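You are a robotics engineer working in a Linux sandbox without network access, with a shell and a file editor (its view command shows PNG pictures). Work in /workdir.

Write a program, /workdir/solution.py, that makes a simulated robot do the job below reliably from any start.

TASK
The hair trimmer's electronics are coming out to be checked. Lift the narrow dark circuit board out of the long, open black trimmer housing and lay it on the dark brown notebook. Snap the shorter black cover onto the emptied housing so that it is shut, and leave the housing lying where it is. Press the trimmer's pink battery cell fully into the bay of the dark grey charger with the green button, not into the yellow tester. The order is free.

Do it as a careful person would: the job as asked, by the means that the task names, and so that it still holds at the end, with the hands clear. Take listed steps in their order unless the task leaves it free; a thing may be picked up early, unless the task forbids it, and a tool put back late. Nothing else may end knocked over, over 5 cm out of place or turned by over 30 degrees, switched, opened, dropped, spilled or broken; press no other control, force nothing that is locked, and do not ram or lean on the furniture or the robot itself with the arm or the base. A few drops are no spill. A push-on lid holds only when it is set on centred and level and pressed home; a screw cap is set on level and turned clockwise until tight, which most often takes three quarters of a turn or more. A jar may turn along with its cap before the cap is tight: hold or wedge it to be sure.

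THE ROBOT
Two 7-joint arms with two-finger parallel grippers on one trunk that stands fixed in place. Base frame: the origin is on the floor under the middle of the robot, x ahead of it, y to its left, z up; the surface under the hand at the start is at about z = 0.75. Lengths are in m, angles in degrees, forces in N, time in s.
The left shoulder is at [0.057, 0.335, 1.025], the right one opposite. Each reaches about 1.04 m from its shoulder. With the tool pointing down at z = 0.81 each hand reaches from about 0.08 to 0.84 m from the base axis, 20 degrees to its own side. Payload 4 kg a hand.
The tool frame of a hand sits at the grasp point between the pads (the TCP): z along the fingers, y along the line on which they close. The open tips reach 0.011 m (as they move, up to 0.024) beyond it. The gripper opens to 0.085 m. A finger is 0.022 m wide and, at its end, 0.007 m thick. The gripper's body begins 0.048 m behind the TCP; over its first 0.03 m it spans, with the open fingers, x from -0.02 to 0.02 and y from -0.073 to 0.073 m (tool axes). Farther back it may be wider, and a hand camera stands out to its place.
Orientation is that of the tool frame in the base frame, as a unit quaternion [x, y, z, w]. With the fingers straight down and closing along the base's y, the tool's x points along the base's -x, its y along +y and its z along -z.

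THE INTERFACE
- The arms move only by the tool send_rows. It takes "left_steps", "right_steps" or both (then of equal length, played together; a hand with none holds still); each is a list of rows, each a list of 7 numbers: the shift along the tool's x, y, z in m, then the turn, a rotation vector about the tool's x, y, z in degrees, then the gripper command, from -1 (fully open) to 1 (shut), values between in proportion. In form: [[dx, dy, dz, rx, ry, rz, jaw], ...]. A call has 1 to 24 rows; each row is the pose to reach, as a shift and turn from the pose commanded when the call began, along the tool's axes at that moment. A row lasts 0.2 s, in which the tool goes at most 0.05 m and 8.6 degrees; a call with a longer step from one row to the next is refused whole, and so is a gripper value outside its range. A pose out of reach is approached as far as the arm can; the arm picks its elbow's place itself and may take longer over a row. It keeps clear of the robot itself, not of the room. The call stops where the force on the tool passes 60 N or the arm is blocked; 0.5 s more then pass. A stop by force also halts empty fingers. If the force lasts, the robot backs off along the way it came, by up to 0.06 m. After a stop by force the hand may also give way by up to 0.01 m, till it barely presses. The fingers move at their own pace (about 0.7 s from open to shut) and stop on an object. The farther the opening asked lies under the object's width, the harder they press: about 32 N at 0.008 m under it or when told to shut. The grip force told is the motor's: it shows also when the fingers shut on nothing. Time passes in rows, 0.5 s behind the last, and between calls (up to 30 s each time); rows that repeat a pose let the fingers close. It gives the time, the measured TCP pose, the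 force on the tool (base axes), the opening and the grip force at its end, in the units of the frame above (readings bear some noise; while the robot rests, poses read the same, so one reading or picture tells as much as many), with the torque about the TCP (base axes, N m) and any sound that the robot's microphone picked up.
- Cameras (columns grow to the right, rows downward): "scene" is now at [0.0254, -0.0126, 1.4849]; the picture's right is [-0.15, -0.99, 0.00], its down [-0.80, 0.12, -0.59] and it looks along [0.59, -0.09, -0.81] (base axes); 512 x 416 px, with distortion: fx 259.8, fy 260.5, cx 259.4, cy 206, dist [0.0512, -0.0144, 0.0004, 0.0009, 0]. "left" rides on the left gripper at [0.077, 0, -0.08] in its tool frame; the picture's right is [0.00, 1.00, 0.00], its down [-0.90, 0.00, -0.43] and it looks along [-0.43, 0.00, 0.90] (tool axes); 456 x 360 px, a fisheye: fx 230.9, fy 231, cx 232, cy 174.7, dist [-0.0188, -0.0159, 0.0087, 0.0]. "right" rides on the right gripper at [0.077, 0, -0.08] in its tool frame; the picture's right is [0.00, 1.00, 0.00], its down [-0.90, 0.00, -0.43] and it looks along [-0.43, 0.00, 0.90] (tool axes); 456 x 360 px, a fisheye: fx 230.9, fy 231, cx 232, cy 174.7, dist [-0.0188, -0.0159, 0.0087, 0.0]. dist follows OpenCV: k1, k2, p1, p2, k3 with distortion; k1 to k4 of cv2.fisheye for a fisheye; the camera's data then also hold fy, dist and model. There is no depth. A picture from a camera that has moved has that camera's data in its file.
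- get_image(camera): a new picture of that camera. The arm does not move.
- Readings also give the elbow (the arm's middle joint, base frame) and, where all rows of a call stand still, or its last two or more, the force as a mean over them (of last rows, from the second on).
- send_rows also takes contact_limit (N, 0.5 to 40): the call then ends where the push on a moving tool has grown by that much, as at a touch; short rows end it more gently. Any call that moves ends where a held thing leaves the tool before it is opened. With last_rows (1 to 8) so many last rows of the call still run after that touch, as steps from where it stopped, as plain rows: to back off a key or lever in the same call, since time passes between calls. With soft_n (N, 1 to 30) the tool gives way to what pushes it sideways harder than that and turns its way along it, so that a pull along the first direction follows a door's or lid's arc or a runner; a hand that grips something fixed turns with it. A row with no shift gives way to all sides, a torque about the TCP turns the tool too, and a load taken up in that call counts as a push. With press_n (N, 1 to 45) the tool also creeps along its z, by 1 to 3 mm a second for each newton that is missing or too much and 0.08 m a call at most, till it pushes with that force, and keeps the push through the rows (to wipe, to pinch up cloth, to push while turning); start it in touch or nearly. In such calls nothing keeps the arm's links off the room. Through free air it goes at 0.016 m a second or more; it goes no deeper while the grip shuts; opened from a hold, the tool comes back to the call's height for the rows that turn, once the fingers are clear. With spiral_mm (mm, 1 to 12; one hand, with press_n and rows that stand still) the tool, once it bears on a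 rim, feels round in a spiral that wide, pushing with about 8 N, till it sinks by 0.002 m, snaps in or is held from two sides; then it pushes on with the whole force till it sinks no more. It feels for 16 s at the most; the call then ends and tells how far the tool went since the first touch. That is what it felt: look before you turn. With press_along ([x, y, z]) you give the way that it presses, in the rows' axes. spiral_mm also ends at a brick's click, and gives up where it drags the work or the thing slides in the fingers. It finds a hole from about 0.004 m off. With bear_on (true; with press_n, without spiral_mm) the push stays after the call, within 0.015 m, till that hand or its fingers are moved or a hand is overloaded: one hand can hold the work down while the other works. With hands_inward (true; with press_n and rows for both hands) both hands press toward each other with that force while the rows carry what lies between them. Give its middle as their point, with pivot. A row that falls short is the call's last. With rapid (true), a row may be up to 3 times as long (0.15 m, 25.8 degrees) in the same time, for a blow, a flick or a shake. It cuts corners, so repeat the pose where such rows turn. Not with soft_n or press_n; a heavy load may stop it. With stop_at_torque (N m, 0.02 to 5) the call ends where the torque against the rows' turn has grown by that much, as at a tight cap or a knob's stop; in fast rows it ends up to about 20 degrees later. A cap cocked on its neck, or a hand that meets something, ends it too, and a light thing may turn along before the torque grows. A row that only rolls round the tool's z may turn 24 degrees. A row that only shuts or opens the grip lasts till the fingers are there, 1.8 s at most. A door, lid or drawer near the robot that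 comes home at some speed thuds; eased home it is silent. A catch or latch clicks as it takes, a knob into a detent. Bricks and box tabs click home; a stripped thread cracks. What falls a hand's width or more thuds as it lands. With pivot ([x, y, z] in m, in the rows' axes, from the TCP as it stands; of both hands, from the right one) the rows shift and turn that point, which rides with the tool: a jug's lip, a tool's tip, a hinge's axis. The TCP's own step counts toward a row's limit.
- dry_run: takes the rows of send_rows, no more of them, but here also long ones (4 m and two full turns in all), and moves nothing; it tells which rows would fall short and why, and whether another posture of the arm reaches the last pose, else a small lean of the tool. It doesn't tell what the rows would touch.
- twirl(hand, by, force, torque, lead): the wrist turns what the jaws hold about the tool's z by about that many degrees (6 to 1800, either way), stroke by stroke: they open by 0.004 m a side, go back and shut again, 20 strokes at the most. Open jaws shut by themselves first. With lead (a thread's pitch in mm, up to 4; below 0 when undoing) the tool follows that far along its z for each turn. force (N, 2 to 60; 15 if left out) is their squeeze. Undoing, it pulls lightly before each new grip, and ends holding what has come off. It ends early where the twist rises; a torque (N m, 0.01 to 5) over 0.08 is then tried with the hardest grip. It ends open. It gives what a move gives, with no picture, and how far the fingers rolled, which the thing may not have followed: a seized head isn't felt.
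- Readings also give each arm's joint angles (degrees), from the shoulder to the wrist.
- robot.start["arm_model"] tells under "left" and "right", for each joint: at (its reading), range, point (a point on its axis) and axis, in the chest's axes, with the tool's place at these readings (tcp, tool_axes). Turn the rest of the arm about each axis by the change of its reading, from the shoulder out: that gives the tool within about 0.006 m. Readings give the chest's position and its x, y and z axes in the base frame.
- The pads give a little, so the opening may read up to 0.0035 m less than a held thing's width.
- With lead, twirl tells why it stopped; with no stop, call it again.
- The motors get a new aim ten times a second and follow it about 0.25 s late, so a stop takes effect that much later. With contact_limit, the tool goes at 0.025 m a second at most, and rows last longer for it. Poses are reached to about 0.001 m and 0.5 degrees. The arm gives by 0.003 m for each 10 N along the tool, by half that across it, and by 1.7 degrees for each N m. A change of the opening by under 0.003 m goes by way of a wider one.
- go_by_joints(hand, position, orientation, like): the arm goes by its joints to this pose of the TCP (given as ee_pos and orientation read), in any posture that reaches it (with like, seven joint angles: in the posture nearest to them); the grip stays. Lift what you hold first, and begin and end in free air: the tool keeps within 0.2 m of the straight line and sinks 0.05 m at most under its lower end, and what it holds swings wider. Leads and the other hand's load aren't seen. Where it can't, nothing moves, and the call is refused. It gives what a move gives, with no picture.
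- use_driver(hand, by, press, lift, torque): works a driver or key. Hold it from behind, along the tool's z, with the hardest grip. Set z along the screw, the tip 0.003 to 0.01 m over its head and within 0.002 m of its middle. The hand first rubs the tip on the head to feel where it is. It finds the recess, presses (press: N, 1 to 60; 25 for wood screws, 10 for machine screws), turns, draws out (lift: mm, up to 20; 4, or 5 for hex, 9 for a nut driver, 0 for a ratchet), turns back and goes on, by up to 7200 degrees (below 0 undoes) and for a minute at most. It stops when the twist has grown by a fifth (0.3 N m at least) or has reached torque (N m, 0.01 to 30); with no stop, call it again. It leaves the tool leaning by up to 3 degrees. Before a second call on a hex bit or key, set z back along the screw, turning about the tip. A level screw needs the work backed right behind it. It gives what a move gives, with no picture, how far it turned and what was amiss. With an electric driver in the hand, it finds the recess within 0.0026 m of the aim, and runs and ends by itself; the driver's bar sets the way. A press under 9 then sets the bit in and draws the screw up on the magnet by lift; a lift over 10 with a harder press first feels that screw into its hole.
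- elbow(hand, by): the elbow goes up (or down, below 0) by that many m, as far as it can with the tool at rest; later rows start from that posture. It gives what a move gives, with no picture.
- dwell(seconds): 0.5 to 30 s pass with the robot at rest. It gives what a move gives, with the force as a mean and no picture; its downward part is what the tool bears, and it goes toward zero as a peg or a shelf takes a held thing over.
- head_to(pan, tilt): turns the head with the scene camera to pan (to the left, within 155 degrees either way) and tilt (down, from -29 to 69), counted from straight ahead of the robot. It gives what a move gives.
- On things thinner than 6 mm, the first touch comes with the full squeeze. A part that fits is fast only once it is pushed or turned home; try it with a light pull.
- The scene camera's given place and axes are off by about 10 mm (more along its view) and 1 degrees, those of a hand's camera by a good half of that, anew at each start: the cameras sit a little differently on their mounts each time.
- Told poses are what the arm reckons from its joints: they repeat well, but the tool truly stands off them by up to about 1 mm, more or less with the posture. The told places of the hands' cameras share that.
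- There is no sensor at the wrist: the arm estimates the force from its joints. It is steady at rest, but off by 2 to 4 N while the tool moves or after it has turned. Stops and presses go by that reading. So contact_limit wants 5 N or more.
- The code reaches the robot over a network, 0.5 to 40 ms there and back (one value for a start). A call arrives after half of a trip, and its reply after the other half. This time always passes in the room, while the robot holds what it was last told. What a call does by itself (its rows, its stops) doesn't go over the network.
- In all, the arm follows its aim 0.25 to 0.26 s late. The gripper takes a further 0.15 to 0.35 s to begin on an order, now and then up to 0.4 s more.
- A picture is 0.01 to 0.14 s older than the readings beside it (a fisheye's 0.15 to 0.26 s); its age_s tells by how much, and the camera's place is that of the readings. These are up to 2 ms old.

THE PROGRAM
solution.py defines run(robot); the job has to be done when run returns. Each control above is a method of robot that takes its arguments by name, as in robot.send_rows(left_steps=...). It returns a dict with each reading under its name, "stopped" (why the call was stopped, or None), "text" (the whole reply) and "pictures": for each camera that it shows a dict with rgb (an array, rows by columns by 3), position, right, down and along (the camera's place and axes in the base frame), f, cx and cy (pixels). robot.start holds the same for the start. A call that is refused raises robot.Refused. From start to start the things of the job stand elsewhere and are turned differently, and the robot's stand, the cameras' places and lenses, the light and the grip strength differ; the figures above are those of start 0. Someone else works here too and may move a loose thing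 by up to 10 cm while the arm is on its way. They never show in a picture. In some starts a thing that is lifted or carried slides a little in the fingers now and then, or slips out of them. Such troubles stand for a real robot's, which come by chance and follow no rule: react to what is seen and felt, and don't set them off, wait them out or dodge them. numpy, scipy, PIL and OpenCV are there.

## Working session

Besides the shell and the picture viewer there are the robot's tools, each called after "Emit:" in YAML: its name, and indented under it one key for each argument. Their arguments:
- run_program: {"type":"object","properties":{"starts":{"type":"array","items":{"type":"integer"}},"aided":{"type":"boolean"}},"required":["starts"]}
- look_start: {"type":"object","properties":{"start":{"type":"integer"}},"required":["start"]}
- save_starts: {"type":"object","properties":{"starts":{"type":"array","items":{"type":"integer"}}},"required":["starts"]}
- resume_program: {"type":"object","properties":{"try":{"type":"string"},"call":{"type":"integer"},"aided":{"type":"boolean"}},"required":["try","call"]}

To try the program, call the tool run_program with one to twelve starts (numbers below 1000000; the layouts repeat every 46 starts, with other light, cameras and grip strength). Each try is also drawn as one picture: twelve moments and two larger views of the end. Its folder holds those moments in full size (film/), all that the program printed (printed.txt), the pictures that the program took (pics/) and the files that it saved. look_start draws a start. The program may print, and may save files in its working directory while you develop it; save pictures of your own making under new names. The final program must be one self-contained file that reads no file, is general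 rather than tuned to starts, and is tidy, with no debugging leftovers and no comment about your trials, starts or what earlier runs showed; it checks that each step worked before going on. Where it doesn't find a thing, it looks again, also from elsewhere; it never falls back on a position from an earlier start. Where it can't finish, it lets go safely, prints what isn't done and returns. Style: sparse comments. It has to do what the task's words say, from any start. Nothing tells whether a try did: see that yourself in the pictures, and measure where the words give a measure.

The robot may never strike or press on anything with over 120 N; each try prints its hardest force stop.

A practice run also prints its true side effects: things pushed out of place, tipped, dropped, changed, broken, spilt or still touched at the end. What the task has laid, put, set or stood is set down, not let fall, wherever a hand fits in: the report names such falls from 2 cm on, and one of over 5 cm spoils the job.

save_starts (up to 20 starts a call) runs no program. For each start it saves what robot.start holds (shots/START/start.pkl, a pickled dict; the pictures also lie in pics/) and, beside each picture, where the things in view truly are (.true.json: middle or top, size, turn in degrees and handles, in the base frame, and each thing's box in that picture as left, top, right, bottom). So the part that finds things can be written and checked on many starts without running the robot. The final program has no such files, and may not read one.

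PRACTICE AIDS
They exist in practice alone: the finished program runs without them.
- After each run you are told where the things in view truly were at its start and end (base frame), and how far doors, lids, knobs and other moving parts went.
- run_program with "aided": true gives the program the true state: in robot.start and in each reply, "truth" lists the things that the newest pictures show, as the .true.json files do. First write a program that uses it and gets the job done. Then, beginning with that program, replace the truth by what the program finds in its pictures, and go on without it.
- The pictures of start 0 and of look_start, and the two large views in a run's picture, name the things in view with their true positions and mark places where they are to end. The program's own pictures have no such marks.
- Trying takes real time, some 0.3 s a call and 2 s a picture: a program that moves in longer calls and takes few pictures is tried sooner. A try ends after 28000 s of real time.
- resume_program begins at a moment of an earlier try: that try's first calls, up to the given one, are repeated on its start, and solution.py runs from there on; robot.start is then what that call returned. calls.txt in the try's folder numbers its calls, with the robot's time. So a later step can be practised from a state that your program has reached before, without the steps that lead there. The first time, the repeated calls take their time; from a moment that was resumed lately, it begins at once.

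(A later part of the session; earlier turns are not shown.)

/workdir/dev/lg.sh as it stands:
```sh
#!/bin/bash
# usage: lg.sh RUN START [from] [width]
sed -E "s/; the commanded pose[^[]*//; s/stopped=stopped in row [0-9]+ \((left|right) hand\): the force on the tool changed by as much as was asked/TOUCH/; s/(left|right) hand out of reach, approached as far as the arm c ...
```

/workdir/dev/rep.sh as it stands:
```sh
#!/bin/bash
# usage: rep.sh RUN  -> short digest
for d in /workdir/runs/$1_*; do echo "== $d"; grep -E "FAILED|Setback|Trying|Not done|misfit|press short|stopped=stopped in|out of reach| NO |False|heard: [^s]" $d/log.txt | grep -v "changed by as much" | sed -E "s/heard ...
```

Emit:
run_program:
  starts: [1008,1009,1010,1011,1012,1013,1014,1015,1016,1017]

```text
start 1008: the program ran to its end; ended at 446 s after 286 calls; force stops 0; side effects: none; picture: runs/047_start1008/film.png
truly, at the start (base frame, m): circuit board middle [0.37, 0.072, 0.76], turned 90.0 degrees; dark notebook middle [0.342, -0.224, 0.755], turned -10.0 degrees; trimmer housing middle [0.37, 0.051, 0.757], turned 90.0 degrees; battery cell middle [0.384, 0.296, 0.757], turned -1.0 degrees; cell charger bay top [0.592, 0.292, 0.774], turned -63.0 degrees; contact cleaner nozzle middle [0.584, -0.316, 0.964], slid to -0.0 (shut 0.0, open 0.003); cell charger plug middle [0.575, 0.527, 0.806], turned 0.0 degrees; computer mouse middle [0.585, -0.15, 0.772], turned 174.0 degrees; contact cleaner can middle [0.584, -0.308, 0.853], turned 90.0 degrees; flux tin lid middle [0.584, -0.048, 0.768], turned 90.0 degrees; flux tin middle [0.584, -0.048, 0.761], turned 90.0 degrees; flux brush middle [0.518, -0.053, 0.754], turned -92.0 degrees; stubby screwdriver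 middle [0.518, -0.21, 0.766], turned 95.0 degrees; cordless soldering iron middle [0.654, 0.0, 0.784], turned 90.0 degrees; cell charger cord middle [0.552, 0.435, 0.757]; clear tape roll middle [0.582, -0.248, 0.762], turned 90.0 degrees
truly, at the end (base frame, m): circuit board middle [0.342, -0.227, 0.77], turned 77.0 degrees; dark notebook middle [0.342, -0.224, 0.755], turned -10.0 degrees; trimmer housing middle [0.37, 0.051, 0.757], turned 90.0 degrees; battery cell middle [0.594, 0.292, 0.781], turned -63.0 degrees; cell charger bay top [0.593, 0.292, 0.774], turned -63.0 degrees; contact cleaner nozzle middle [0.584, -0.316, 0.964], slid to -0.0 (shut 0.0, open 0.003); contact cleaner can middle [0.584, -0.308, 0.853], turned 90.0 degrees; notebook cover middle [0.342, -0.224, 0.761], turned to -0.0 degrees (shut 0.0, open 178.0); stiff cleaning brush middle [0.522, -0.482, 0.754], turned 93.0 degrees; cell charger plug middle [0.575, 0.527, 0.806], turned 0.0 degrees; cell charger cord middle [0.552, 0.435, 0.757]; stubby screwdriver middle [0.518, -0.21, 0.766], turned 95.0 degrees; cell charger middle [0.578, 0.284, 0.768], turned -63.0 degrees; clear tape roll middle [0.582, -0.248, 0.762], turned 90.0 degrees; thermal pad blister pack middle [0.62, -0.385, 0.756], turned 78.0 degrees; green spare board middle [0.518, -0.615, 0.754], turned 94.0 degrees
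truly, parts that move: contact cleaner nozzle slides from 0 (shut) to 3 (open) mm: -0 at the start, -0 to -0 on the way, -0 at the end; charger button slides from 0 (shut) to 1 (open) mm: -0 at the start, -0 to -0 on the way, -0 at the end; notebook cover turns from 0 (shut) to 178 (open) degrees: -0 at the start, -0 to -0 on the way, -0 at the end; trimmer power button slides from 0 (shut) to 1 (open) mm: -0 at the start, -0 to -0 on the way, -0 at the end; circuit board spring contact slides from -1 (shut) to 2 (open) mm: -0.6 at the start, -0.6 to -0.6 on the way, -0.6 at the end; motor spring clip slides from -1 (shut) to 1 (open) mm: -0.6 at the start, -0.6 to -0.6 on the way, -0.6 at the end; soldering iron button slides from 0 (shut) to 1 (open) mm: -0 at the start, -0 to -0 on the way, -0 at the end; cell charger spring contact slides from -1 (shut) to 2 (open) mm: -0.6 at the start, -0.6 to -0.2 on the way, -0.2 at the end
All three steps are done.

start 1009: the program ran to its end; ended at 426 s after 280 calls; force stops 0; side effects: none; picture: runs/047_start1009/film.png
truly, at the start (base frame, m): circuit board middle [0.37, -0.028, 0.76], turned 90.0 degrees; dark notebook middle [0.396, -0.411, 0.755], turned 34.0 degrees; trimmer housing middle [0.37, -0.049, 0.757], turned 90.0 degrees; battery cell middle [0.472, -0.109, 0.757], turned -96.0 degrees; cell charger bay top [0.602, 0.212, 0.774], turned -75.0 degrees; contact cleaner nozzle middle [0.584, -0.416, 0.964], slid to -0.0 (shut 0.0, open 0.003); contact cleaner can middle [0.584, -0.408, 0.853], turned 90.0 degrees; stubby screwdriver middle [0.518, -0.31, 0.766], turned 95.0 degrees; computer mouse middle [0.585, -0.25, 0.772], turned 174.0 degrees; clear tape roll middle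 [0.582, -0.348, 0.762], turned 90.0 degrees; flux brush middle [0.518, -0.153, 0.754], turned -92.0 degrees; notebook cover middle [0.396, -0.411, 0.761], turned to -0.0 degrees (shut 0.0, open 178.0); flux tin lid middle [0.584, -0.148, 0.768], turned 90.0 degrees; flux tin middle [0.584, -0.148, 0.761], turned 90.0 degrees; trimmer cover middle [0.32, 0.101, 0.758], turned 90.0 degrees; trimmer power button middle [0.319, 0.072, 0.761], slid to -0.0 (shut 0.0, open 0.001)
truly, at the end (base frame, m): circuit board middle [0.393, -0.413, 0.77], turned 41.0 degrees; dark notebook middle [0.396, -0.411, 0.755], turned 34.0 degrees; trimmer housing middle [0.37, -0.049, 0.757], turned 90.0 degrees; battery cell middle [0.604, 0.211, 0.781], turned -75.0 degrees; cell charger bay top [0.603, 0.211, 0.774], turned -75.0 degrees; contact cleaner nozzle middle [0.584, -0.416, 0.964], slid to -0.0 (shut 0.0, open 0.003); notebook cover middle [0.396, -0.411, 0.761], turned to -0.0 degrees (shut 0.0, open 178.0); contact cleaner can middle [0.584, -0.408, 0.853], turned 90.0 degrees; cell charger plug middle [0.575, 0.427, 0.806], turned 0.0 degrees; stubby screwdriver middle [0.518, -0.31, 0.766], turned 95.0 degrees; cell charger cord middle [0.553, 0.345, 0.757]; clear tape roll middle [0.582, -0.348, 0.762], turned 90.0 degrees; computer mouse middle [0.585, -0.25, 0.772], turned 174.0 degrees; stiff cleaning brush middle [0.522, -0.582, 0.754], turned 93.0 degrees; cell charger middle [0.587, 0.207, 0.768], turned -75.0 degrees; flux brush middle [0.518, -0.153, 0.754], turned -92.0 degrees
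truly, parts that move: contact cleaner nozzle slides from 0 (shut) to 3 (open) mm: -0 at the start, -0 to -0 on the way, -0 at the end; notebook cover turns from 0 (shut) to 178 (open) degrees: -0 at the start, -0 to -0 on the way, -0 at the end; trimmer power button slides from 0 (shut) to 1 (open) mm: -0 at the start, -0 to -0 on the way, -0 at the end; motor spring clip slides from -1 (shut) to 1 (open) mm: -0.6 at the start, -0.6 to -0.6 on the way, -0.6 at the end; circuit board spring contact slides from -1 (shut) to 2 (open) mm: -0.6 at the start, -0.6 to -0.6 on the way, -0.6 at the end; soldering iron button slides from 0 (shut) to 1 (open) mm: -0 at the start, -0 to -0 on the way, -0 at the end; cell tester spring contact slides from -1 (shut) to 2 (open) mm: -0.6 at the start, -0.6 to -0.6 on the way, -0.6 at the end; charger button slides from 0 (shut) to 1 (open) mm: -0 at the start, -0 to -0 on the way, -0 at the end
All three steps are done.

start 1010: the program ran to its end; ended at 447 s after 289 calls; force stops 0; side effects: none; picture: runs/047_start1010/film.png
truly, at the start (base frame, m): circuit board middle [0.37, 0.022, 0.76], turned 90.0 degrees; dark notebook middle [0.311, -0.322, 0.755], turned -85.0 degrees; trimmer housing middle [0.37, 0.001, 0.757], turned 90.0 degrees; battery cell middle [0.475, 0.365, 0.757], turned 14.0 degrees; cell charger bay top [0.552, 0.318, 0.774], turned 146.0 degrees; cell charger plug middle [0.575, 0.477, 0.806], turned 0.0 degrees; cell charger middle [0.561, 0.332, 0.769], turned 146.0 degrees; cell charger cord middle [0.577, 0.388, 0.758]; flux brush middle [0.518, -0.103, 0.754], turned -92.0 degrees; circuit board spring contact middle [0.367, 0.003, 0.759], slid to -0.0006 (shut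 -0.001, open 0.002); flux tin lid middle [0.584, -0.098, 0.768], turned 90.0 degrees; brass wool pot middle [0.584, -0.018, 0.766], turned 90.0 degrees; flux tin middle [0.584, -0.098, 0.761], turned 90.0 degrees; cordless soldering iron middle [0.654, -0.05, 0.784], turned 90.0 degrees; computer mouse middle [0.585, -0.2, 0.772], turned 174.0 degrees; soldering iron stand middle [0.654, -0.078, 0.77], turned 90.0 degrees
truly, at the end (base frame, m): circuit board middle [0.309, -0.326, 0.77], turned 57.0 degrees; dark notebook middle [0.311, -0.322, 0.755], turned -85.0 degrees; trimmer housing middle [0.37, 0.001, 0.757], turned 92.0 degrees; battery cell middle [0.55, 0.315, 0.783], turned 146.0 degrees; cell charger bay top [0.55, 0.315, 0.776], turned 146.0 degrees; contact cleaner nozzle middle [0.584, -0.366, 0.964], slid to -0.0 (shut 0.0, open 0.003); notebook cover middle [0.311, -0.322, 0.761], turned to -0.0 degrees (shut 0.0, open 178.0); contact cleaner can middle [0.584, -0.358, 0.853], turned 90.0 degrees; cell charger plug middle [0.575, 0.477, 0.806], turned 0.0 degrees; stubby screwdriver middle [0.518, -0.26, 0.766], turned 95.0 degrees; cell charger middle [0.56, 0.329, 0.773], turned 146.0 degrees; cell charger cord middle [0.577, 0.387, 0.759]; stiff cleaning brush middle [0.522, -0.532, 0.754], turned 93.0 degrees; clear tape roll middle [0.582, -0.298, 0.762], turned 90.0 degrees; thermal pad blister pack middle [0.62, -0.435, 0.756], turned 78.0 degrees; computer mouse middle [0.585, -0.2, 0.772], turned 174.0 degrees
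truly, parts that move: circuit board spring contact slides from -1 (shut) to 2 (open) mm: -0.6 at the start, -0.6 to -0.6 on the way, -0.6 at the end; contact cleaner nozzle slides from 0 (shut) to 3 (open) mm: -0 at the start, -0 to -0 on the way, -0 at the end; notebook cover turns from 0 (shut) to 178 (open) degrees: -0 at the start, -0 to -0 on the way, -0 at the end; trimmer power button slides from 0 (shut) to 1 (open) mm: -0 at the start, -0 to -0 on the way, -0 at the end; motor spring clip slides from -1 (shut) to 1 (open) mm: -0.6 at the start, -0.6 to -0.6 on the way, -0.6 at the end; soldering iron button slides from 0 (shut) to 1 (open) mm: -0 at the start, -0 to -0 on the way, -0 at the end; charger button slides from 0 (shut) to 1 (open) mm: -0 at the start, -0 to -0 on the way, -0 at the end; cell charger spring contact slides from -1 (shut) to 2 (open) mm: -0.6 at the start, -0.6 to -0 on the way, -0.1 at the end
All three steps are done.

start 1011: the program ran to its end; ended at 476 s after 301 calls; force stops 0; side effects: none; picture: runs/047_start1011/film.png
truly, at the start (base frame, m): circuit board middle [0.37, 0.022, 0.76], turned 90.0 degrees; dark notebook middle [0.305, -0.286, 0.755], turned -151.0 degrees; trimmer housing middle [0.37, 0.001, 0.757], turned 90.0 degrees; battery cell middle [0.269, 0.252, 0.757], turned -82.0 degrees; cell charger bay top [0.589, 0.366, 0.775], turned 77.0 degrees; flux brush middle [0.518, -0.103, 0.754], turned -92.0 degrees; flux tin lid middle [0.584, -0.098, 0.768], turned 90.0 degrees; flux tin middle [0.584, -0.098, 0.761], turned 90.0 degrees; brass wool pot middle [0.584, -0.018, 0.766], turned 90.0 degrees; computer mouse middle [0.585, -0.2, 0.772], turned 174.0 degrees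; contact cleaner nozzle middle [0.584, -0.366, 0.964], slid to -0.0 (shut 0.0, open 0.003); cordless soldering iron middle [0.654, -0.05, 0.784], turned 90.0 degrees; stubby screwdriver middle [0.518, -0.26, 0.766], turned 95.0 degrees; cell charger middle [0.606, 0.362, 0.769], turned 77.0 degrees; cell charger cord middle [0.571, 0.388, 0.758]; cell charger plug middle [0.575, 0.477, 0.806], turned 0.0 degrees
truly, at the end (base frame, m): circuit board middle [0.306, -0.29, 0.77], turned 66.0 degrees; dark notebook middle [0.305, -0.286, 0.755], turned -151.0 degrees; trimmer housing middle [0.37, 0.0, 0.757], turned 91.0 degrees; battery cell middle [0.591, 0.367, 0.781], turned 78.0 degrees; cell charger bay top [0.59, 0.367, 0.775], turned 78.0 degrees; contact cleaner nozzle middle [0.584, -0.366, 0.964], slid to -0.0 (shut 0.0, open 0.003); contact cleaner can middle [0.584, -0.358, 0.853], turned 90.0 degrees; notebook cover middle [0.305, -0.286, 0.761], turned to -0.0 degrees (shut 0.0, open 178.0); cell charger plug middle [0.575, 0.477, 0.806], turned 0.0 degrees; stubby screwdriver middle [0.518, -0.26, 0.766], turned 95.0 degrees; cell charger cord middle [0.571, 0.389, 0.757]; stiff cleaning brush middle [0.522, -0.532, 0.754], turned 93.0 degrees; clear tape roll middle [0.582, -0.298, 0.762], turned 90.0 degrees; cell charger middle [0.607, 0.364, 0.769], turned 78.0 degrees; thermal pad blister pack middle [0.62, -0.435, 0.756], turned 78.0 degrees; computer mouse middle [0.585, -0.2, 0.772], turned 174.0 degrees
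truly, parts that move: contact cleaner nozzle slides from 0 (shut) to 3 (open) mm: -0 at the start, -0 to -0 on the way, -0 at the end; notebook cover turns from 0 (shut) to 178 (open) degrees: -0 at the start, -0 to -0 on the way, -0 at the end; trimmer power button slides from 0 (shut) to 1 (open) mm: -0 at the start, -0 to -0 on the way, -0 at the end; motor spring clip slides from -1 (shut) to 1 (open) mm: -0.6 at the start, -0.6 to -0.6 on the way, -0.6 at the end; circuit board spring contact slides from -1 (shut) to 2 (open) mm: -0.6 at the start, -0.6 to -0.6 on the way, -0.6 at the end; soldering iron button slides from 0 (shut) to 1 (open) mm: -0 at the start, -0 to -0 on the way, -0 at the end; charger button slides from 0 (shut) to 1 (open) mm: -0 at the start, -0 to -0 on the way, -0 at the end; cell tester spring contact slides from -1 (shut) to 2 (open) mm: -0.6 at the start, -0.6 to -0.6 on the way, -0.6 at the end
All three steps are done.

start 1012: the program ran to its end; ended at 453 s after 295 calls; force stops 0; side effects: none; picture: runs/047_start1012/film.png
truly, at the start (base frame, m): circuit board middle [0.37, 0.022, 0.76], turned 90.0 degrees; dark notebook middle [0.391, -0.35, 0.755], turned 134.0 degrees; trimmer housing middle [0.37, 0.001, 0.757], turned 90.0 degrees; battery cell middle [0.386, 0.233, 0.757], turned -93.0 degrees; cell charger bay top [0.601, 0.378, 0.774], turned 18.0 degrees; flux brush middle [0.518, -0.103, 0.754], turned -92.0 degrees; contact cleaner nozzle middle [0.584, -0.366, 0.964], slid to -0.0 (shut 0.0, open 0.003); flux tin lid middle [0.584, -0.098, 0.768], turned 90.0 degrees; flux tin middle [0.584, -0.098, 0.761], turned 90.0 degrees; computer mouse middle [0.585, -0.2, 0.772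], turned 174.0 degrees; brass wool pot middle [0.584, -0.018, 0.766], turned 90.0 degrees; stubby screwdriver middle [0.518, -0.26, 0.766], turned 95.0 degrees; cell charger plug middle [0.575, 0.477, 0.806], turned 0.0 degrees; cell charger cord middle [0.537, 0.401, 0.763]; cordless soldering iron middle [0.654, -0.05, 0.784], turned 90.0 degrees; contact cleaner can middle [0.584, -0.358, 0.853], turned 90.0 degrees
truly, at the end (base frame, m): circuit board middle [0.389, -0.353, 0.77], turned 52.0 degrees; dark notebook middle [0.391, -0.35, 0.755], turned 134.0 degrees; trimmer housing middle [0.371, 0.002, 0.757], turned 92.0 degrees; battery cell middle [0.601, 0.378, 0.781], turned 18.0 degrees; cell charger bay top [0.601, 0.378, 0.774], turned 18.0 degrees; contact cleaner nozzle middle [0.584, -0.366, 0.964], slid to -0.0 (shut 0.0, open 0.003); notebook cover middle [0.391, -0.35, 0.761], turned to -0.0 degrees (shut 0.0, open 178.0); contact cleaner can middle [0.584, -0.358, 0.853], turned 90.0 degrees; cell charger plug middle [0.575, 0.477, 0.806], turned 0.0 degrees; cell charger cord middle [0.537, 0.401, 0.763]; stubby screwdriver middle [0.518, -0.26, 0.766], turned 95.0 degrees; charger button middle [0.581, 0.341, 0.775], slid to -0.0 (shut 0.0, open 0.001); stiff cleaning brush middle [0.522, -0.532, 0.754], turned 93.0 degrees; clear tape roll middle [0.582, -0.298, 0.762], turned 90.0 degrees; cell charger middle [0.606, 0.362, 0.768], turned 18.0 degrees; thermal pad blister pack middle [0.62, -0.435, 0.756], turned 78.0 degrees
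truly, parts that move: contact cleaner nozzle slides from 0 (shut) to 3 (open) mm: -0 at the start, -0 to -0 on the way, -0 at the end; notebook cover turns from 0 (shut) to 178 (open) degrees: -0 at the start, -0 to -0 on the way, -0 at the end; trimmer power button slides from 0 (shut) to 1 (open) mm: -0 at the start, -0 to -0 on the way, -0 at the end; motor spring clip slides from -1 (shut) to 1 (open) mm: -0.6 at the start, -0.6 to -0.6 on the way, -0.6 at the end; soldering iron button slides from 0 (shut) to 1 (open) mm: -0 at the start, -0 to -0 on the way, -0 at the end; circuit board spring contact slides from -1 (shut) to 2 (open) mm: -0.6 at the start, -0.6 to -0.6 on the way, -0.6 at the end; charger button slides from 0 (shut) to 1 (open) mm: -0 at the start, -0 to -0 on the way, -0 at the end; cell tester spring contact slides from -1 (shut) to 2 (open) mm: -0.6 at the start, -0.6 to -0.6 on the way, -0.6 at the end
All three steps are done.

start 1013: the program ran to its end; ended at 438 s after 288 calls; force stops 0; side effects: none; picture: runs/047_start1013/film.png
truly, at the start (base frame, m): circuit board middle [0.37, -0.028, 0.76], turned 90.0 degrees; dark notebook middle [0.318, -0.381, 0.755], turned 74.0 degrees; trimmer housing middle [0.37, -0.049, 0.757], turned 90.0 degrees; battery cell middle [0.326, 0.216, 0.757], turned -135.0 degrees; cell charger bay top [0.605, 0.329, 0.774], turned 2.0 degrees; contact cleaner nozzle middle [0.584, -0.416, 0.964], slid to -0.0 (shut 0.0, open 0.003); computer mouse middle [0.585, -0.25, 0.772], turned 174.0 degrees; flux tin lid middle [0.584, -0.148, 0.768], turned 90.0 degrees; flux brush middle [0.518, -0.153, 0.754], turned -92.0 degrees; flux tin middle [0.584, -0.148, 0.761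], turned 90.0 degrees; charger button middle [0.576, 0.299, 0.775], slid to -0.0 (shut 0.0, open 0.001); stubby screwdriver middle [0.518, -0.31, 0.766], turned 95.0 degrees; contact cleaner can middle [0.584, -0.408, 0.853], turned 90.0 degrees; cordless soldering iron middle [0.654, -0.1, 0.784], turned 90.0 degrees; brass wool pot middle [0.584, -0.068, 0.766], turned 90.0 degrees; cell charger middle [0.606, 0.312, 0.768], turned 2.0 degrees
truly, at the end (base frame, m): circuit board middle [0.316, -0.385, 0.77], turned 44.0 degrees; dark notebook middle [0.318, -0.381, 0.755], turned 74.0 degrees; trimmer housing middle [0.37, -0.048, 0.757], turned 91.0 degrees; battery cell middle [0.606, 0.33, 0.781], turned 2.0 degrees; cell charger bay top [0.606, 0.329, 0.774], turned 2.0 degrees; contact cleaner nozzle middle [0.584, -0.416, 0.964], slid to -0.0 (shut 0.0, open 0.003); notebook cover middle [0.318, -0.381, 0.761], turned to -0.0 degrees (shut 0.0, open 178.0); contact cleaner can middle [0.584, -0.408, 0.853], turned 90.0 degrees; cell charger plug middle [0.575, 0.427, 0.806], turned 0.0 degrees; stubby screwdriver middle [0.518, -0.31, 0.766], turned 95.0 degrees; cell charger cord middle [0.533, 0.36, 0.759]; clear tape roll middle [0.582, -0.348, 0.762], turned 90.0 degrees; computer mouse middle [0.585, -0.25, 0.772], turned 174.0 degrees; cell charger middle [0.606, 0.312, 0.768], turned 2.0 degrees; stiff cleaning brush middle [0.522, -0.582, 0.754], turned 93.0 degrees; flux brush middle [0.518, -0.153, 0.754], turned -92.0 degrees
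truly, parts that move: contact cleaner nozzle slides from 0 (shut) to 3 (open) mm: -0 at the start, -0 to -0 on the way, -0 at the end; charger button slides from 0 (shut) to 1 (open) mm: -0 at the start, -0 to -0 on the way, -0 at the end; notebook cover turns from 0 (shut) to 178 (open) degrees: -0 at the start, -0 to -0 on the way, -0 at the end; trimmer power button slides from 0 (shut) to 1 (open) mm: -0 at the start, -0 to -0 on the way, -0 at the end; circuit board spring contact slides from -1 (shut) to 2 (open) mm: -0.6 at the start, -0.6 to -0.6 on the way, -0.6 at the end; motor spring clip slides from -1 (shut) to 1 (open) mm: -0.6 at the start, -0.6 to -0.6 on the way, -0.6 at the end; soldering iron button slides from 0 (shut) to 1 (open) mm: -0 at the start, -0 to -0 on the way, -0 at the end; cell tester spring contact slides from -1 (shut) to 2 (open) mm: -0.6 at the start, -0.6 to -0.6 on the way, -0.6 at the end
All three steps are done.

start 1014: the program ran to its end; ended at 617 s after 392 calls; force stops 0; side effects: none; picture: runs/047_start1014/film.png
truly, at the start (base frame, m): circuit board middle [0.37, 0.022, 0.76], turned 90.0 degrees; dark notebook middle [0.328, -0.395, 0.755], turned -68.0 degrees; trimmer housing middle [0.37, 0.001, 0.757], turned 90.0 degrees; battery cell middle [0.446, -0.064, 0.757], turned -177.0 degrees; cell charger bay top [0.6, 0.341, 0.774], turned -99.0 degrees; contact cleaner nozzle middle [0.584, -0.366, 0.964], slid to -0.0 (shut 0.0, open 0.003); contact cleaner can middle [0.584, -0.358, 0.853], turned 90.0 degrees; stubby screwdriver middle [0.518, -0.26, 0.766], turned 95.0 degrees; computer mouse middle [0.585, -0.2, 0.772], turned 174.0 degrees; clear tape roll middle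 [0.582, -0.298, 0.762], turned 90.0 degrees; cell charger spring contact middle [0.603, 0.362, 0.78], slid to -0.0006 (shut -0.001, open 0.002); cell charger middle [0.583, 0.343, 0.768], turned -99.0 degrees; flux brush middle [0.518, -0.103, 0.754], turned -92.0 degrees; flux tin lid middle [0.584, -0.098, 0.768], turned 90.0 degrees; flux tin middle [0.584, -0.098, 0.761], turned 90.0 degrees; combination pliers handle middle [0.66, -0.275, 0.759], turned to 0.0 degrees (shut 0.0, open 28.0)
truly, at the end (base frame, m): circuit board middle [0.326, -0.398, 0.77], turned 42.0 degrees; dark notebook middle [0.328, -0.395, 0.755], turned -68.0 degrees; trimmer housing middle [0.369, 0.001, 0.757], turned 90.0 degrees; battery cell middle [0.601, 0.34, 0.781], turned -99.0 degrees; cell charger bay top [0.601, 0.34, 0.774], turned -99.0 degrees; contact cleaner nozzle middle [0.584, -0.366, 0.964], slid to -0.0 (shut 0.0, open 0.003); notebook cover middle [0.328, -0.395, 0.761], turned to -0.0 degrees (shut 0.0, open 178.0); contact cleaner can middle [0.584, -0.358, 0.853], turned 90.0 degrees; cell charger plug middle [0.575, 0.477, 0.806], turned 0.0 degrees; stubby screwdriver middle [0.518, -0.26, 0.766], turned 95.0 degrees; cell charger cord middle [0.566, 0.45, 0.775]; cell charger middle [0.584, 0.343, 0.768], turned -99.0 degrees; stiff cleaning brush middle [0.522, -0.532, 0.754], turned 93.0 degrees; clear tape roll middle [0.582, -0.298, 0.762], turned 90.0 degrees; thermal pad blister pack middle [0.62, -0.435, 0.756], turned 78.0 degrees; computer mouse middle [0.585, -0.2, 0.772], turned 174.0 degrees
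truly, parts that move: contact cleaner nozzle slides from 0 (shut) to 3 (open) mm: -0 at the start, -0 to -0 on the way, -0 at the end; cell charger spring contact slides from -1 (shut) to 2 (open) mm: -0.6 at the start, -0.6 to -0.1 on the way, -0.1 at the end; combination pliers handle turns from 0 (shut) to 28 (open) degrees: 0 at the start, 0 to 0 on the way, 0 at the end; trimmer power button slides from 0 (shut) to 1 (open) mm: -0 at the start, -0 to -0 on the way, -0 at the end; notebook cover turns from 0 (shut) to 178 (open) degrees: -0 at the start, -0 to -0 on the way, -0 at the end; circuit board spring contact slides from -1 (shut) to 2 (open) mm: -0.6 at the start, -0.6 to -0.6 on the way, -0.6 at the end; motor spring clip slides from -1 (shut) to 1 (open) mm: -0.6 at the start, -0.6 to -0.6 on the way, -0.6 at the end; charger button slides from 0 (shut) to 1 (open) mm: -0 at the start, -0 to -0 on the way, -0 at the end
Setback: the board slipped out of the fingers.
Setback: the board does not look the same from all sides.
Setback: the cover slipped out of the fingers.
All three steps are done.

start 1015: the program ran to its end; ended at 440 s after 289 calls; force stops 0; side effects: none; picture: runs/047_start1015/film.png
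truly, at the start (base frame, m): circuit board middle [0.37, -0.028, 0.76], turned 90.0 degrees; dark notebook middle [0.407, -0.339, 0.755], turned -168.0 degrees; trimmer housing middle [0.37, -0.049, 0.757], turned 90.0 degrees; battery cell middle [0.453, -0.139, 0.757], turned 54.0 degrees; cell charger bay top [0.608, 0.273, 0.774], turned -19.0 degrees; contact cleaner nozzle middle [0.584, -0.416, 0.964], slid to -0.0 (shut 0.0, open 0.003); contact cleaner can middle [0.584, -0.408, 0.853], turned 90.0 degrees; stubby screwdriver middle [0.518, -0.31, 0.766], turned 95.0 degrees; computer mouse middle [0.585, -0.25, 0.772], turned 174.0 degrees; notebook cover middle [0.407, -0.339, 0.761], turned to -0.0 degrees (shut 0.0, open 178.0); clear tape roll middle [0.582, -0.348, 0.762], turned 90.0 degrees; flux brush middle [0.518, -0.153, 0.754], turned -92.0 degrees; flux tin lid middle [0.584, -0.148, 0.768], turned 90.0 degrees; cell charger middle [0.602, 0.257, 0.768], turned -19.0 degrees; flux tin middle [0.584, -0.148, 0.761], turned 90.0 degrees; cell charger cord middle [0.537, 0.35, 0.758]
truly, at the end (base frame, m): circuit board middle [0.407, -0.344, 0.77], turned 54.0 degrees; dark notebook middle [0.407, -0.339, 0.755], turned -168.0 degrees; trimmer housing middle [0.372, -0.05, 0.757], turned 92.0 degrees; battery cell middle [0.607, 0.274, 0.781], turned -19.0 degrees; cell charger bay top [0.607, 0.274, 0.774], turned -19.0 degrees; contact cleaner nozzle middle [0.584, -0.416, 0.964], slid to -0.0 (shut 0.0, open 0.003); notebook cover middle [0.407, -0.339, 0.761], turned to -0.0 degrees (shut 0.0, open 178.0); contact cleaner can middle [0.584, -0.408, 0.853], turned 90.0 degrees; cell charger plug middle [0.575, 0.427, 0.806], turned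 0.0 degrees; stubby screwdriver middle [0.518, -0.31, 0.766], turned 95.0 degrees; cell charger cord middle [0.537, 0.35, 0.758]; clear tape roll middle [0.582, -0.348, 0.762], turned 90.0 degrees; computer mouse middle [0.585, -0.25, 0.772], turned 174.0 degrees; stiff cleaning brush middle [0.522, -0.582, 0.754], turned 93.0 degrees; cell charger middle [0.602, 0.258, 0.768], turned -19.0 degrees; flux brush middle [0.518, -0.153, 0.754], turned -92.0 degrees
truly, parts that move: contact cleaner nozzle slides from 0 (shut) to 3 (open) mm: -0 at the start, -0 to -0 on the way, -0 at the end; notebook cover turns from 0 (shut) to 178 (open) degrees: -0 at the start, -0 to -0 on the way, -0 at the end; trimmer power button slides from 0 (shut) to 1 (open) mm: -0 at the start, -0 to -0 on the way, -0 at the end; circuit board spring contact slides from -1 (shut) to 2 (open) mm: -0.6 at the start, -0.6 to -0.6 on the way, -0.6 at the end; motor spring clip slides from -1 (shut) to 1 (open) mm: -0.6 at the start, -0.6 to -0.6 on the way, -0.6 at the end; soldering iron button slides from 0 (shut) to 1 (open) mm: -0 at the start, -0 to -0 on the way, -0 at the end; cell tester spring contact slides from -1 (shut) to 2 (open) mm: -0.6 at the start, -0.6 to -0.6 on the way, -0.6 at the end; charger button slides from 0 (shut) to 1 (open) mm: -0 at the start, -0 to -0 on the way, -0 at the end
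All three steps are done.

start 1016: the program ran to its end; ended at 529 s after 338 calls; force stops 0; side effects: none; picture: runs/047_start1016/film.png
truly, at the start (base frame, m): circuit board middle [0.42, 0.022, 0.76], turned 90.0 degrees; dark notebook middle [0.355, -0.281, 0.755], turned 40.0 degrees; trimmer housing middle [0.42, 0.001, 0.757], turned 90.0 degrees; battery cell middle [0.509, 0.396, 0.757], turned -133.0 degrees; cell charger bay top [0.636, 0.288, 0.774], turned -106.0 degrees; cell charger middle [0.62, 0.293, 0.768], turned -106.0 degrees; trimmer cover middle [0.37, 0.151, 0.758], turned 90.0 degrees; trimmer power button middle [0.368, 0.122, 0.761], slid to -0.0 (shut 0.0, open 0.001); cell charger cord middle [0.608, 0.407, 0.757]; cell charger plug middle [0.625, 0.477, 0.806], turned 0.0 degrees; flux brush middle [0.568, -0.103, 0.754], turned -92.0 degrees; flux tin lid middle [0.634, -0.098, 0.768], turned 90.0 degrees; brass wool pot middle [0.634, -0.018, 0.766], turned 90.0 degrees; flux tin middle [0.634, -0.098, 0.761], turned 90.0 degrees; contact cleaner nozzle middle [0.634, -0.366, 0.964], slid to -0.0 (shut 0.0, open 0.003); computer mouse middle [0.635, -0.2, 0.772], turned 174.0 degrees
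truly, at the end (base frame, m): circuit board middle [0.355, -0.285, 0.77], turned 64.0 degrees; dark notebook middle [0.356, -0.281, 0.755], turned 40.0 degrees; trimmer housing middle [0.419, 0.0, 0.757], turned 90.0 degrees; battery cell middle [0.638, 0.288, 0.781], turned -106.0 degrees; cell charger bay top [0.637, 0.289, 0.774], turned -106.0 degrees; contact cleaner nozzle middle [0.634, -0.366, 0.964], slid to -0.0 (shut 0.0, open 0.003); notebook cover middle [0.356, -0.281, 0.761], turned to -0.0 degrees (shut 0.0, open 178.0); contact cleaner can middle [0.634, -0.358, 0.853], turned 90.0 degrees; stubby screwdriver middle [0.568, -0.26, 0.766], turned 95.0 degrees; cell charger plug middle [0.625, 0.477, 0.806], turned 0.0 degrees; cell charger cord middle [0.608, 0.407, 0.757]; stiff cleaning brush middle [0.572, -0.532, 0.754], turned 93.0 degrees; cell charger middle [0.621, 0.293, 0.768], turned -106.0 degrees; clear tape roll middle [0.632, -0.298, 0.762], turned 90.0 degrees; computer mouse middle [0.635, -0.2, 0.772], turned 174.0 degrees; thermal pad blister pack middle [0.67, -0.435, 0.756], turned 78.0 degrees
truly, parts that move: trimmer power button slides from 0 (shut) to 1 (open) mm: -0 at the start, -0 to -0 on the way, -0 at the end; contact cleaner nozzle slides from 0 (shut) to 3 (open) mm: -0 at the start, -0 to -0 on the way, -0 at the end; notebook cover turns from 0 (shut) to 178 (open) degrees: -0 at the start, -0 to -0 on the way, -0 at the end; motor spring clip slides from -1 (shut) to 1 (open) mm: -0.6 at the start, -0.6 to -0.6 on the way, -0.6 at the end; charger button slides from 0 (shut) to 1 (open) mm: -0 at the start, -0 to -0 on the way, -0 at the end; cell charger spring contact slides from -1 (shut) to 2 (open) mm: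 -0.6 at the start, -0.6 to -0.1 on the way, -0.1 at the end; circuit board spring contact slides from -1 (shut) to 2 (open) mm: -0.6 at the start, -0.6 to -0.6 on the way, -0.6 at the end; soldering iron button slides from 0 (shut) to 1 (open) mm: -0 at the start, -0 to -0 on the way, -0 at the end
Setback: the cover slipped out of the fingers.
All three steps are done.

start 1017: the program ran to its end; ended at 917 s after 539 calls; force stops 0; side effects: none; picture: runs/047_start1017/film.png
truly, at the start (base frame, m): circuit board middle [0.42, 0.022, 0.76], turned 90.0 degrees; dark notebook middle [0.415, -0.405, 0.755], turned 151.0 degrees; trimmer housing middle [0.42, 0.001, 0.757], turned 90.0 degrees; battery cell middle [0.497, 0.11, 0.757], turned 18.0 degrees; cell charger bay top [0.793, 0.433, 0.767], turned 39.0 degrees; contact cleaner nozzle middle [0.634, -0.366, 0.964], slid to -0.0 (shut 0.0, open 0.003); stubby screwdriver middle [0.568, -0.26, 0.766], turned 95.0 degrees; contact cleaner can middle [0.634, -0.358, 0.853], turned 90.0 degrees; computer mouse middle [0.635, -0.2, 0.772], turned 174.0 degrees; flux brush middle [0.568, -0.103, 0.754], turned -92.0 degrees; cell charger plug middle [0.625, 0.477, 0.806], turned 0.0 degrees; flux tin lid middle [0.634, -0.098, 0.768], turned 90.0 degrees; clear tape roll middle [0.632, -0.298, 0.762], turned 90.0 degrees; cell charger cord middle [0.663, 0.415, 0.779]; flux tin middle [0.634, -0.098, 0.761], turned 90.0 degrees; cordless soldering iron middle [0.704, -0.05, 0.784], turned 90.0 degrees
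truly, at the end (base frame, m): circuit board middle [0.413, -0.408, 0.77], turned 44.0 degrees; dark notebook middle [0.415, -0.405, 0.755], turned 151.0 degrees; trimmer housing middle [0.421, 0.002, 0.757], turned 91.0 degrees; cell charger bay top [0.793, 0.435, 0.767], turned 54.0 degrees; contact cleaner nozzle middle [0.634, -0.366, 0.964], slid to -0.0 (shut 0.0, open 0.003); notebook cover middle [0.415, -0.405, 0.761], turned to -0.0 degrees (shut 0.0, open 178.0); contact cleaner can middle [0.634, -0.358, 0.853], turned 90.0 degrees; stubby screwdriver middle [0.568, -0.26, 0.766], turned 95.0 degrees; cell charger plug middle [0.625, 0.477, 0.806], turned 0.0 degrees; stiff cleaning brush middle [0.572, -0.532, 0.754], turned 93.0 degrees; clear tape roll middle [0.632, -0.298, 0.762], turned 90.0 degrees; cell charger cord middle [0.666, 0.409, 0.773]; computer mouse middle [0.635, -0.2, 0.772], turned 174.0 degrees; thermal pad blister pack middle [0.67, -0.435, 0.756], turned 78.0 degrees
truly, parts that move: contact cleaner nozzle slides from 0 (shut) to 3 (open) mm: -0 at the start, -0 to -0 on the way, -0 at the end; notebook cover turns from 0 (shut) to 178 (open) degrees: -0 at the start, -0 to -0 on the way, -0 at the end; trimmer power button slides from 0 (shut) to 1 (open) mm: -0 at the start, -0 to -0 on the way, -0 at the end; circuit board spring contact slides from -1 (shut) to 2 (open) mm: -0.6 at the start, -0.6 to -0.6 on the way, -0.6 at the end; motor spring clip slides from -1 (shut) to 1 (open) mm: -0.6 at the start, -0.6 to -0.6 on the way, -0.6 at the end; soldering iron button slides from 0 (shut) to 1 (open) mm: -0 at the start, -0 to -0 on the way, -0 at the end; circuit board button slides from 0 (shut) to 0 (open) mm: -0 at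 the start, -0 to -0 on the way, -0 at the end; cell tester spring contact slides from -1 (shut) to 2 (open) mm: -0.6 at the start, -0.6 to -0.6 on the way, -0.6 at the end
Setback: the left hand does not get there.
Setback: the left hand does not get there.
Setback: the left hand does not get there.
Setback: the left hand does not get there.
Setback: the left hand does not get there.
Setback: the left hand does not get there.
Setback: the board slipped out of the fingers.
Setback: the board has been moved.
Not done: the cell is not in the charger.
```

```bash
cd /workdir; dev/lg.sh 047 1017 14 200 | head -48; dev/rep.sh 047 | grep -vE "^\[.*press short -?[0-2]\." | head -70
```

```text
[116 v22]    settle cell (768.3 347.7 763.3) y37.0 t0.9 m[1.0, 1.0] sh0.66
[121 v23]    settle overturned charger (779.1 449.8 785.1) y37.6 t17.2 m[0.98, 0.99, 1.0] sh0.55
[125 v23] pick overturned charger w0.0759 j [-8.0, 65.0, 23.0, 48.0, -39.0, 64.0, -5.0]
[129 v24]    grip overturned charger (-0.2 -1.4 -2.8) r[-0.4, -0.2, -179.8] m0.96 w0.0759
[132 v25]    grip overturned charger (-0.1 -1.1 -3.1) r[-0.5, -0.3, -179.7] m0.96 w0.0759
[153 v25] press short -5.9 heard ''  802.6:-3 801.6:-4 800.3:-3 798.1:-3 797.6:-1 795.6:-2 794.9:-1 794.1:-1 790.3:-5 789.2:-4 788.6:-4 787.2:-2 786.8:-0 786.3:2 786.0:3 785.9:3 785.6:6 785.5:7 785.3:
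[160 v26] confirm overturned charger True from (757.9 361.0 789.6) y37.0 t0.9 -> (754.6 364.7 785.5) y24.9 t13.8 [0.94, 0.94, 0.94]
[168 v28]    settle overturned charger (755.3 365.4 785.0) y24.8 t14.8 m[0.96, 0.98] sh0.45
[192 v28] press short -1.8 heard ''  816.5:-1 814.4:0 813.5:0 812.2:-0 810.9:-0 809.6:2 809.5:4 809.5:5 809.2:7 809.1:9 809.0:11 809.1:14 809.0:15 809.0:17 808.8:18 808.8:19 808.7:20 808.7:22
[195 v28]    left stopped=None ['row 10 (row 10: joint 4 at its end ; short by 0.003 m and 6.0 degrees)'] at (754.3 374.4 888.0) y149.1 t8.0 j [-5.0, 76.0, 92.0, 2.0, -99.0, 108.0, 36.0]
[199 v29] confirm overturned charger True from (755.3 365.4 785.0) y24.8 t14.8 -> (758.6 364.9 783.1) y24.8 t11.4 [0.89, 0.89, 0.88]
[207 v31]    settle overturned charger (756.6 364.5 784.6) y23.7 t15.0 m[0.98, 0.98] sh0.44
[208 v31]    left stopped=None ['row 11 (row 11: joint 4 at its end ; short by 0.002 m and 3.0 degrees)'] at (761.3 386.8 880.8) y116.0 t2.4 j [-3.0, 76.0, 96.0, 2.0, -96.0, 106.0, 69.0]
[213 v32]    settle overturned charger (756.4 364.8 784.2) y23.7 t15.1 m[0.98, 0.98, 0.95] sh0.57
[217 v32] pick overturned charger w0.0759 j [16.0, 82.0, 91.0, 56.0, -99.0, 95.0, 15.0]
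[221 v32]    left TOUCH[] at (780.5 448.7 782.6) y-142.7 t17.2 j [6.0, 83.0, 88.0, 48.0, -101.0, 91.0, 4.0]
[223 v32] lay_down goal (780.0 448.9 782.1) y-142.5 t17.2
[225 v32]    left stopped=None ['row 6 (row 6: joint 4 at its end ; short by 0.003 m and 6.0 degrees)'] at (770.9 457.5 881.5) y-172.3 t12.9 j [-14.0, 76.0, 87.0, 2.0, -100.0, 103.0, 5.0]
[229 v33] confirm overturned charger True from (779.8 449.3 785.7) y37.1 t17.3 -> (775.4 448.2 784.7) y52.6 t15.5 [1.0, 1.0, 1.0]
[230 v33]    left stopped=None ['row 14 (row 14: joint 4 at its end ; short by 0.002 m and 3.0 degrees)'] at (763.5 444.6 900.6) y131.7 t4.9 j [-5.0, 75.0, 111.0, 2.0, -105.0, 106.0, 57.0]
[238 v35]    settle overturned charger (775.6 447.7 785.2) y52.6 t16.0 m[0.95, 0.98] sh0.45
[241 v35]    left stopped=None ['row 1 (row 1: joint 4 at its end ; short by 0.004 m and 1.0 degrees)'] at (797.2 373.1 875.0) y100.8 t35.9 j [13.0, 82.0, 123.0, 2.0, -86.0, 100.0, 74.0]
Setback: the left hand does not get there.
[243 v35]    left stopped=None ['row 2 (row 2: joint 4 at its end ; short by 0.03 m and 0.0 degrees)'] at (794.8 373.1 903.4) y100.5 t36.0 j [13.0, 79.0, 122.0, 2.0, -85.0, 102.0, 75.0]
[246 v35] unwind left [8.1, 0.0, 17.7, 105.7, 0.3, 74.6, 145.9]
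[249 v36] confirm overturned charger True from (775.6 447.7 785.2) y52.6 t16.0 -> (775.2 448.2 784.4) y52.8 t15.5 [0.97, 0.78, 0.78]
[250 v36]    left stopped=None ['row 16 (row 16: joint 4 at its end ; short by 0.002 m and 3.0 degrees)'] at (760.3 439.0 898.4) y144.7 t3.9 j [-7.0, 75.0, 47.0, 1.0, -43.0, 105.0, 44.0]
[258 v38]    settle overturned charger (775.8 447.8 785.4) y52.6 t15.6 m[0.92, 0.97] sh0.37
[260 v38]    left stopped=None ['row 1 (row 1: joint 4 at its end ; short by 0.004 m and 1.0 degrees)'] at (797.4 373.6 874.6) y100.6 t36.2 j [12.0, 81.0, 74.0, 2.0, -38.0, 99.0, 75.0]
Setback: the left hand does not get there.
[262 v38] unwind left [12.8, 80.8, 74.3, 3.2, -37.3, 98.5, 75.2]
[266 v39] confirm overturned charger True from (775.8 447.8 785.4) y52.6 t15.6 -> (775.9 448.1 784.5) y52.7 t14.9 [0.99, 0.99, 0.99]
[274 v41]    settle overturned charger (775.4 447.5 785.2) y52.6 t16.0 m[0.94, 0.98] sh0.43
[276 v41]    left stopped=None ['row 1 (row 1: joint 4 at its end ; short by 0.005 m and 1.0 degrees)'] at (797.0 373.5 875.0) y100.5 t35.9 j [13.0, 82.0, 114.0, 3.0, -78.0, 100.0, 75.0]
Setback: the left hand does not get there.
[279 v41]    left stopped=None ['row 1 (row 1: joint 4 at its end ; short by 0.03 m and 0.0 degrees)'] at (796.5 372.7 874.3) y100.6 t36.3 j [14.0, 82.0, 114.0, 3.0, -77.0, 100.0, 75.0]
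[281 v41] unwind left [4.4, 0.2, 14.2, 105.9, -0.1, 74.1, 146.2]
[285 v42] confirm overturned charger True from (775.4 447.5 785.2) y52.6 t16.0 -> (775.5 447.9 784.7) y52.8 t15.3 [0.97, 0.8, 0.8]
[293 v44]    settle overturned charger (775.7 447.9 785.3) y52.7 t15.9 m[0.97, 0.98] sh0.28
Setback: the left hand does not get there.
[297 v44] unwind left [12.4, 81.0, 78.5, 2.2, -41.9, 98.9, 74.5]
[301 v45] confirm overturned charger True from (775.7 447.9 785.3) y52.7 t15.9 -> (776.0 448.4 784.5) y52.7 t15.2 [1.0, 1.0, 1.0]
[302 v45]    left stopped=None ['row 16 (row 16: joint 4 at its end ; short by 0.002 m and 7.0 degrees)'] at (761.4 440.7 898.5) y141.6 t4.2 j [-6.0, 74.0, 73.0, 2.0, -68.0, 105.0, 47.0]
[310 v47]    settle overturned charger (775.5 447.7 785.5) y52.6 t16.0 m[0.97, 0.99] sh0.28
[312 v47]    left stopped=None ['row 1 (row 1: joint 4 at its end ; short by 0.005 m and 1.0 degrees)'] at (797.2 373.0 874.6) y100.4 t36.3 j [13.0, 82.0, 108.0, 2.0, -71.0, 100.0, 75.0]
Setback: the left hand does not get there.
[314 v47] unwind left [13.4, 81.7, 107.7, 3.0, -70.5, 99.7, 75.1]
[317 v48] confirm overturned charger True from (775.5 447.7 785.5) y52.6 t16.0 -> (775.4 447.9 784.7) y52.7 t16.0 [0.94, 0.94, 0.94]
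== /workdir/runs/047_start1008
   misfit cell 0.4 0.2 (0.1 0.3 -0.2) r[0.0, -0.0, -0.1]
   misfit cover 0.8 1.8 (0.3 -0.6 1.7) r[-0.2, -0.0, -0.2]
== /workdir/runs/047_start1009
   misfit cell 0.4 0.9 (-0.4 0.4 0.8) r[-0.0, -0.1, 0.0]
   misfit cover 0.4 1.3 (-0.4 -0.1 1.2) r[0.1, 0.2, 0.2]
== /workdir/runs/047_start1010
   misfit cell 1.3 1.6 (-0.1 -1.1 1.6) r[0.0, -0.2, -0.4]
   misfit cover 0.8 1.0 (0.1 0.5 0.9) r[-0.0, -0.1, 0.4]
== /workdir/runs/047_start1011
   misfit cell 0.5 1.5 (-0.2 -0.4 1.5) r[0.0, -0.1, -0.1]
   misfit cover 0.6 0.9 (-0.6 0.1 0.7) r[0.1, 0.2, 0.3]
== /workdir/runs/047_start1012
[128 v19] press short -3.4 
   misfit cell 0.7 1.0 (-0.1 -0.7 0.9) r[0.0, -0.1, -0.2]
   misfit cover 0.7 1.7 (-0.3 0.3 1.3) r[-0.1, -0.4, 0.4]
== /workdir/runs/047_start1013
   misfit cell 0.5 0.5 (0.0 0.5 0.5) r[0.0, -0.0, 0.2]
   misfit cover 0.6 1.1 (0.1 -0.1 0.8) r[-0.1, 0.4, 0.7]
== /workdir/runs/047_start1014
   misfit cell 0.5 0.5 (-0.1 0.4 0.4) r[-0.0, -0.2, 0.2]
[207 v34]    right stopped=stopped in row 16 (right hand): the held thing left the tool[] at (341.5 -239.6 802.1) y-30.2 t0.4 j [-0.0, 28.0, -23.0, 13
[207 v34] send FAILED the board slipped out of the fingers
Setback: the board slipped out of the fingers.
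[234 v39] settle FAILED the board does not look the same from all sides
Setback: the board does not look the same from all sides.
[328 v55]    left stopped=stopped in row 8 (left hand): the held thing left the tool[] at (369.3 20.8 799.6) y90.3 t0.2 j [52.0, 37.0, 11.0, 107.0, -1
[328 v55] send FAILED the cover slipped out of the fingers
Setback: the cover slipped out of the fingers.
   misfit cover 0.3 1.0 (0.3 0.1 0.9) r[-0.1, 0.1, -0.1]
== /workdir/runs/047_start1015
   misfit cell 1.3 0.2 (-0.1 -1.2 0.1) r[-0.0, -0.2, 0.1]
   misfit cover 0.5 0.9 (0.2 -0.5 0.8) r[0.1, -0.0, 0.1]
== /workdir/runs/047_start1016
[15 v1] confirm housing False from (416.6 -4.2 747.7) y89.9 t0.0 ->  [0.99, 0.98, 0.88]
[150 v23] press short -3.3 
   misfit cell 0.4 0.7 (-0.1 0.4 0.7) r[0.0, -0.1, -0.0]
[278 v47] send FAILED the cover slipped out of the fingers
[278 v47] pick FAILED the cover slipped out of the fingers
Setback: the cover slipped out of the fingers.
[279 v47]    right stopped=stopped in row 2 (left hand): the held thing left the tool[] at (359.6 -379.4 1049.8) y-43.5 t0.3 j [-6.0, 0.0, 4.0, 106.0,
   misfit cover 1.1 1.6 (-1.1 -0.3 1.5) r[-0.0, -0.1, -0.1]
== /workdir/runs/047_start1017
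[61 v13]    left stopped=None ['left hand out of reach, approached as far as the arm can: row 13 (row 13: joint 4 at its end (1 is at the shoulder); s
[153 v25] press short -5.9 
[195 v28]    left stopped=None ['left hand out of reach, approached as far as the arm can: row 10 (row 10: joint 4 at its end (1 is at the shoulder); 
[208 v31]    left stopped=None ['left hand out of reach, approached as far as the arm can: row 11 (row 11: joint 4 at its end (1 is at the shoulder); 
[225 v32]    left stopped=None ['left hand out of reach, approached as far as the arm can: row 6 (row 6: joint 4 at its end (1 is at the shoulder); sh
[230 v33]    left stopped=None ['left hand out of reach, approached as far as the arm can: row 14 (row 14: joint 4 at its end (1 is at the shoulder); 
[241 v35]    left stopped=None ['left hand out of reach, approached as far as the arm can: row 1 (row 1: joint 4 at its end (1 is at the shoulder); sh
Setback: the left hand does not get there.
[243 v35]    left stopped=None ['left hand out of reach, approached as far as the arm can: row 2 (row 2: joint 4 at its end (1 is at the shoulder); sh
[250 v36]    left stopped=None ['left hand out of reach, approached as far as the arm can: row 16 (row 16: joint 4 at its end (1 is at the shoulder); 
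[260 v38]    left stopped=None ['left hand out of reach, approached as far as the arm can: row 1 (row 1: joint 4 at its end (1 is at the shoulder); sh
Setback: the left hand does not get there.
[276 v41]    left stopped=None ['left hand out of reach, approached as far as the arm can: row 1 (row 1: joint 4 at its end (1 is at the shoulder); sh
Setback: the left hand does not get there.
[279 v41]    left stopped=None ['left hand out of reach, approached as far as the arm can: row 1 (row 1: joint 4 at its end (1 is at the shoulder); sh
Setback: the left hand does not get there.
[302 v45]    left stopped=None ['left hand out of reach, approached as far as the arm can: row 16 (row 16: joint 4 at its end (1 is at the shoulder); 
[312 v47]    left stopped=None ['left hand out of reach, approached as far as the arm can: row 1 (row 1: joint 4 at its end (1 is at the shoulder); sh
Setback: the left hand does not get there.
[327 v50]    left stopped=None ['left hand out of reach, approached as far as the arm can: row 1 (row 1: joint 4 at its end (1 is at the shoulder); sh
Setback: the left hand does not get there.
[329 v50]    left stopped=None ['left hand out of reach, approached as far as the arm can: row 1 (row 1: joint 4 at its end (1 is at the shoulder); sh
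[391 v62]    right stopped=stopped in row 17 (right hand): the held thing left the tool[] at (415.4 -273.7 804.7) y-31.8 t0.3 j [-9.0, 32.0, -25.0, 12
```

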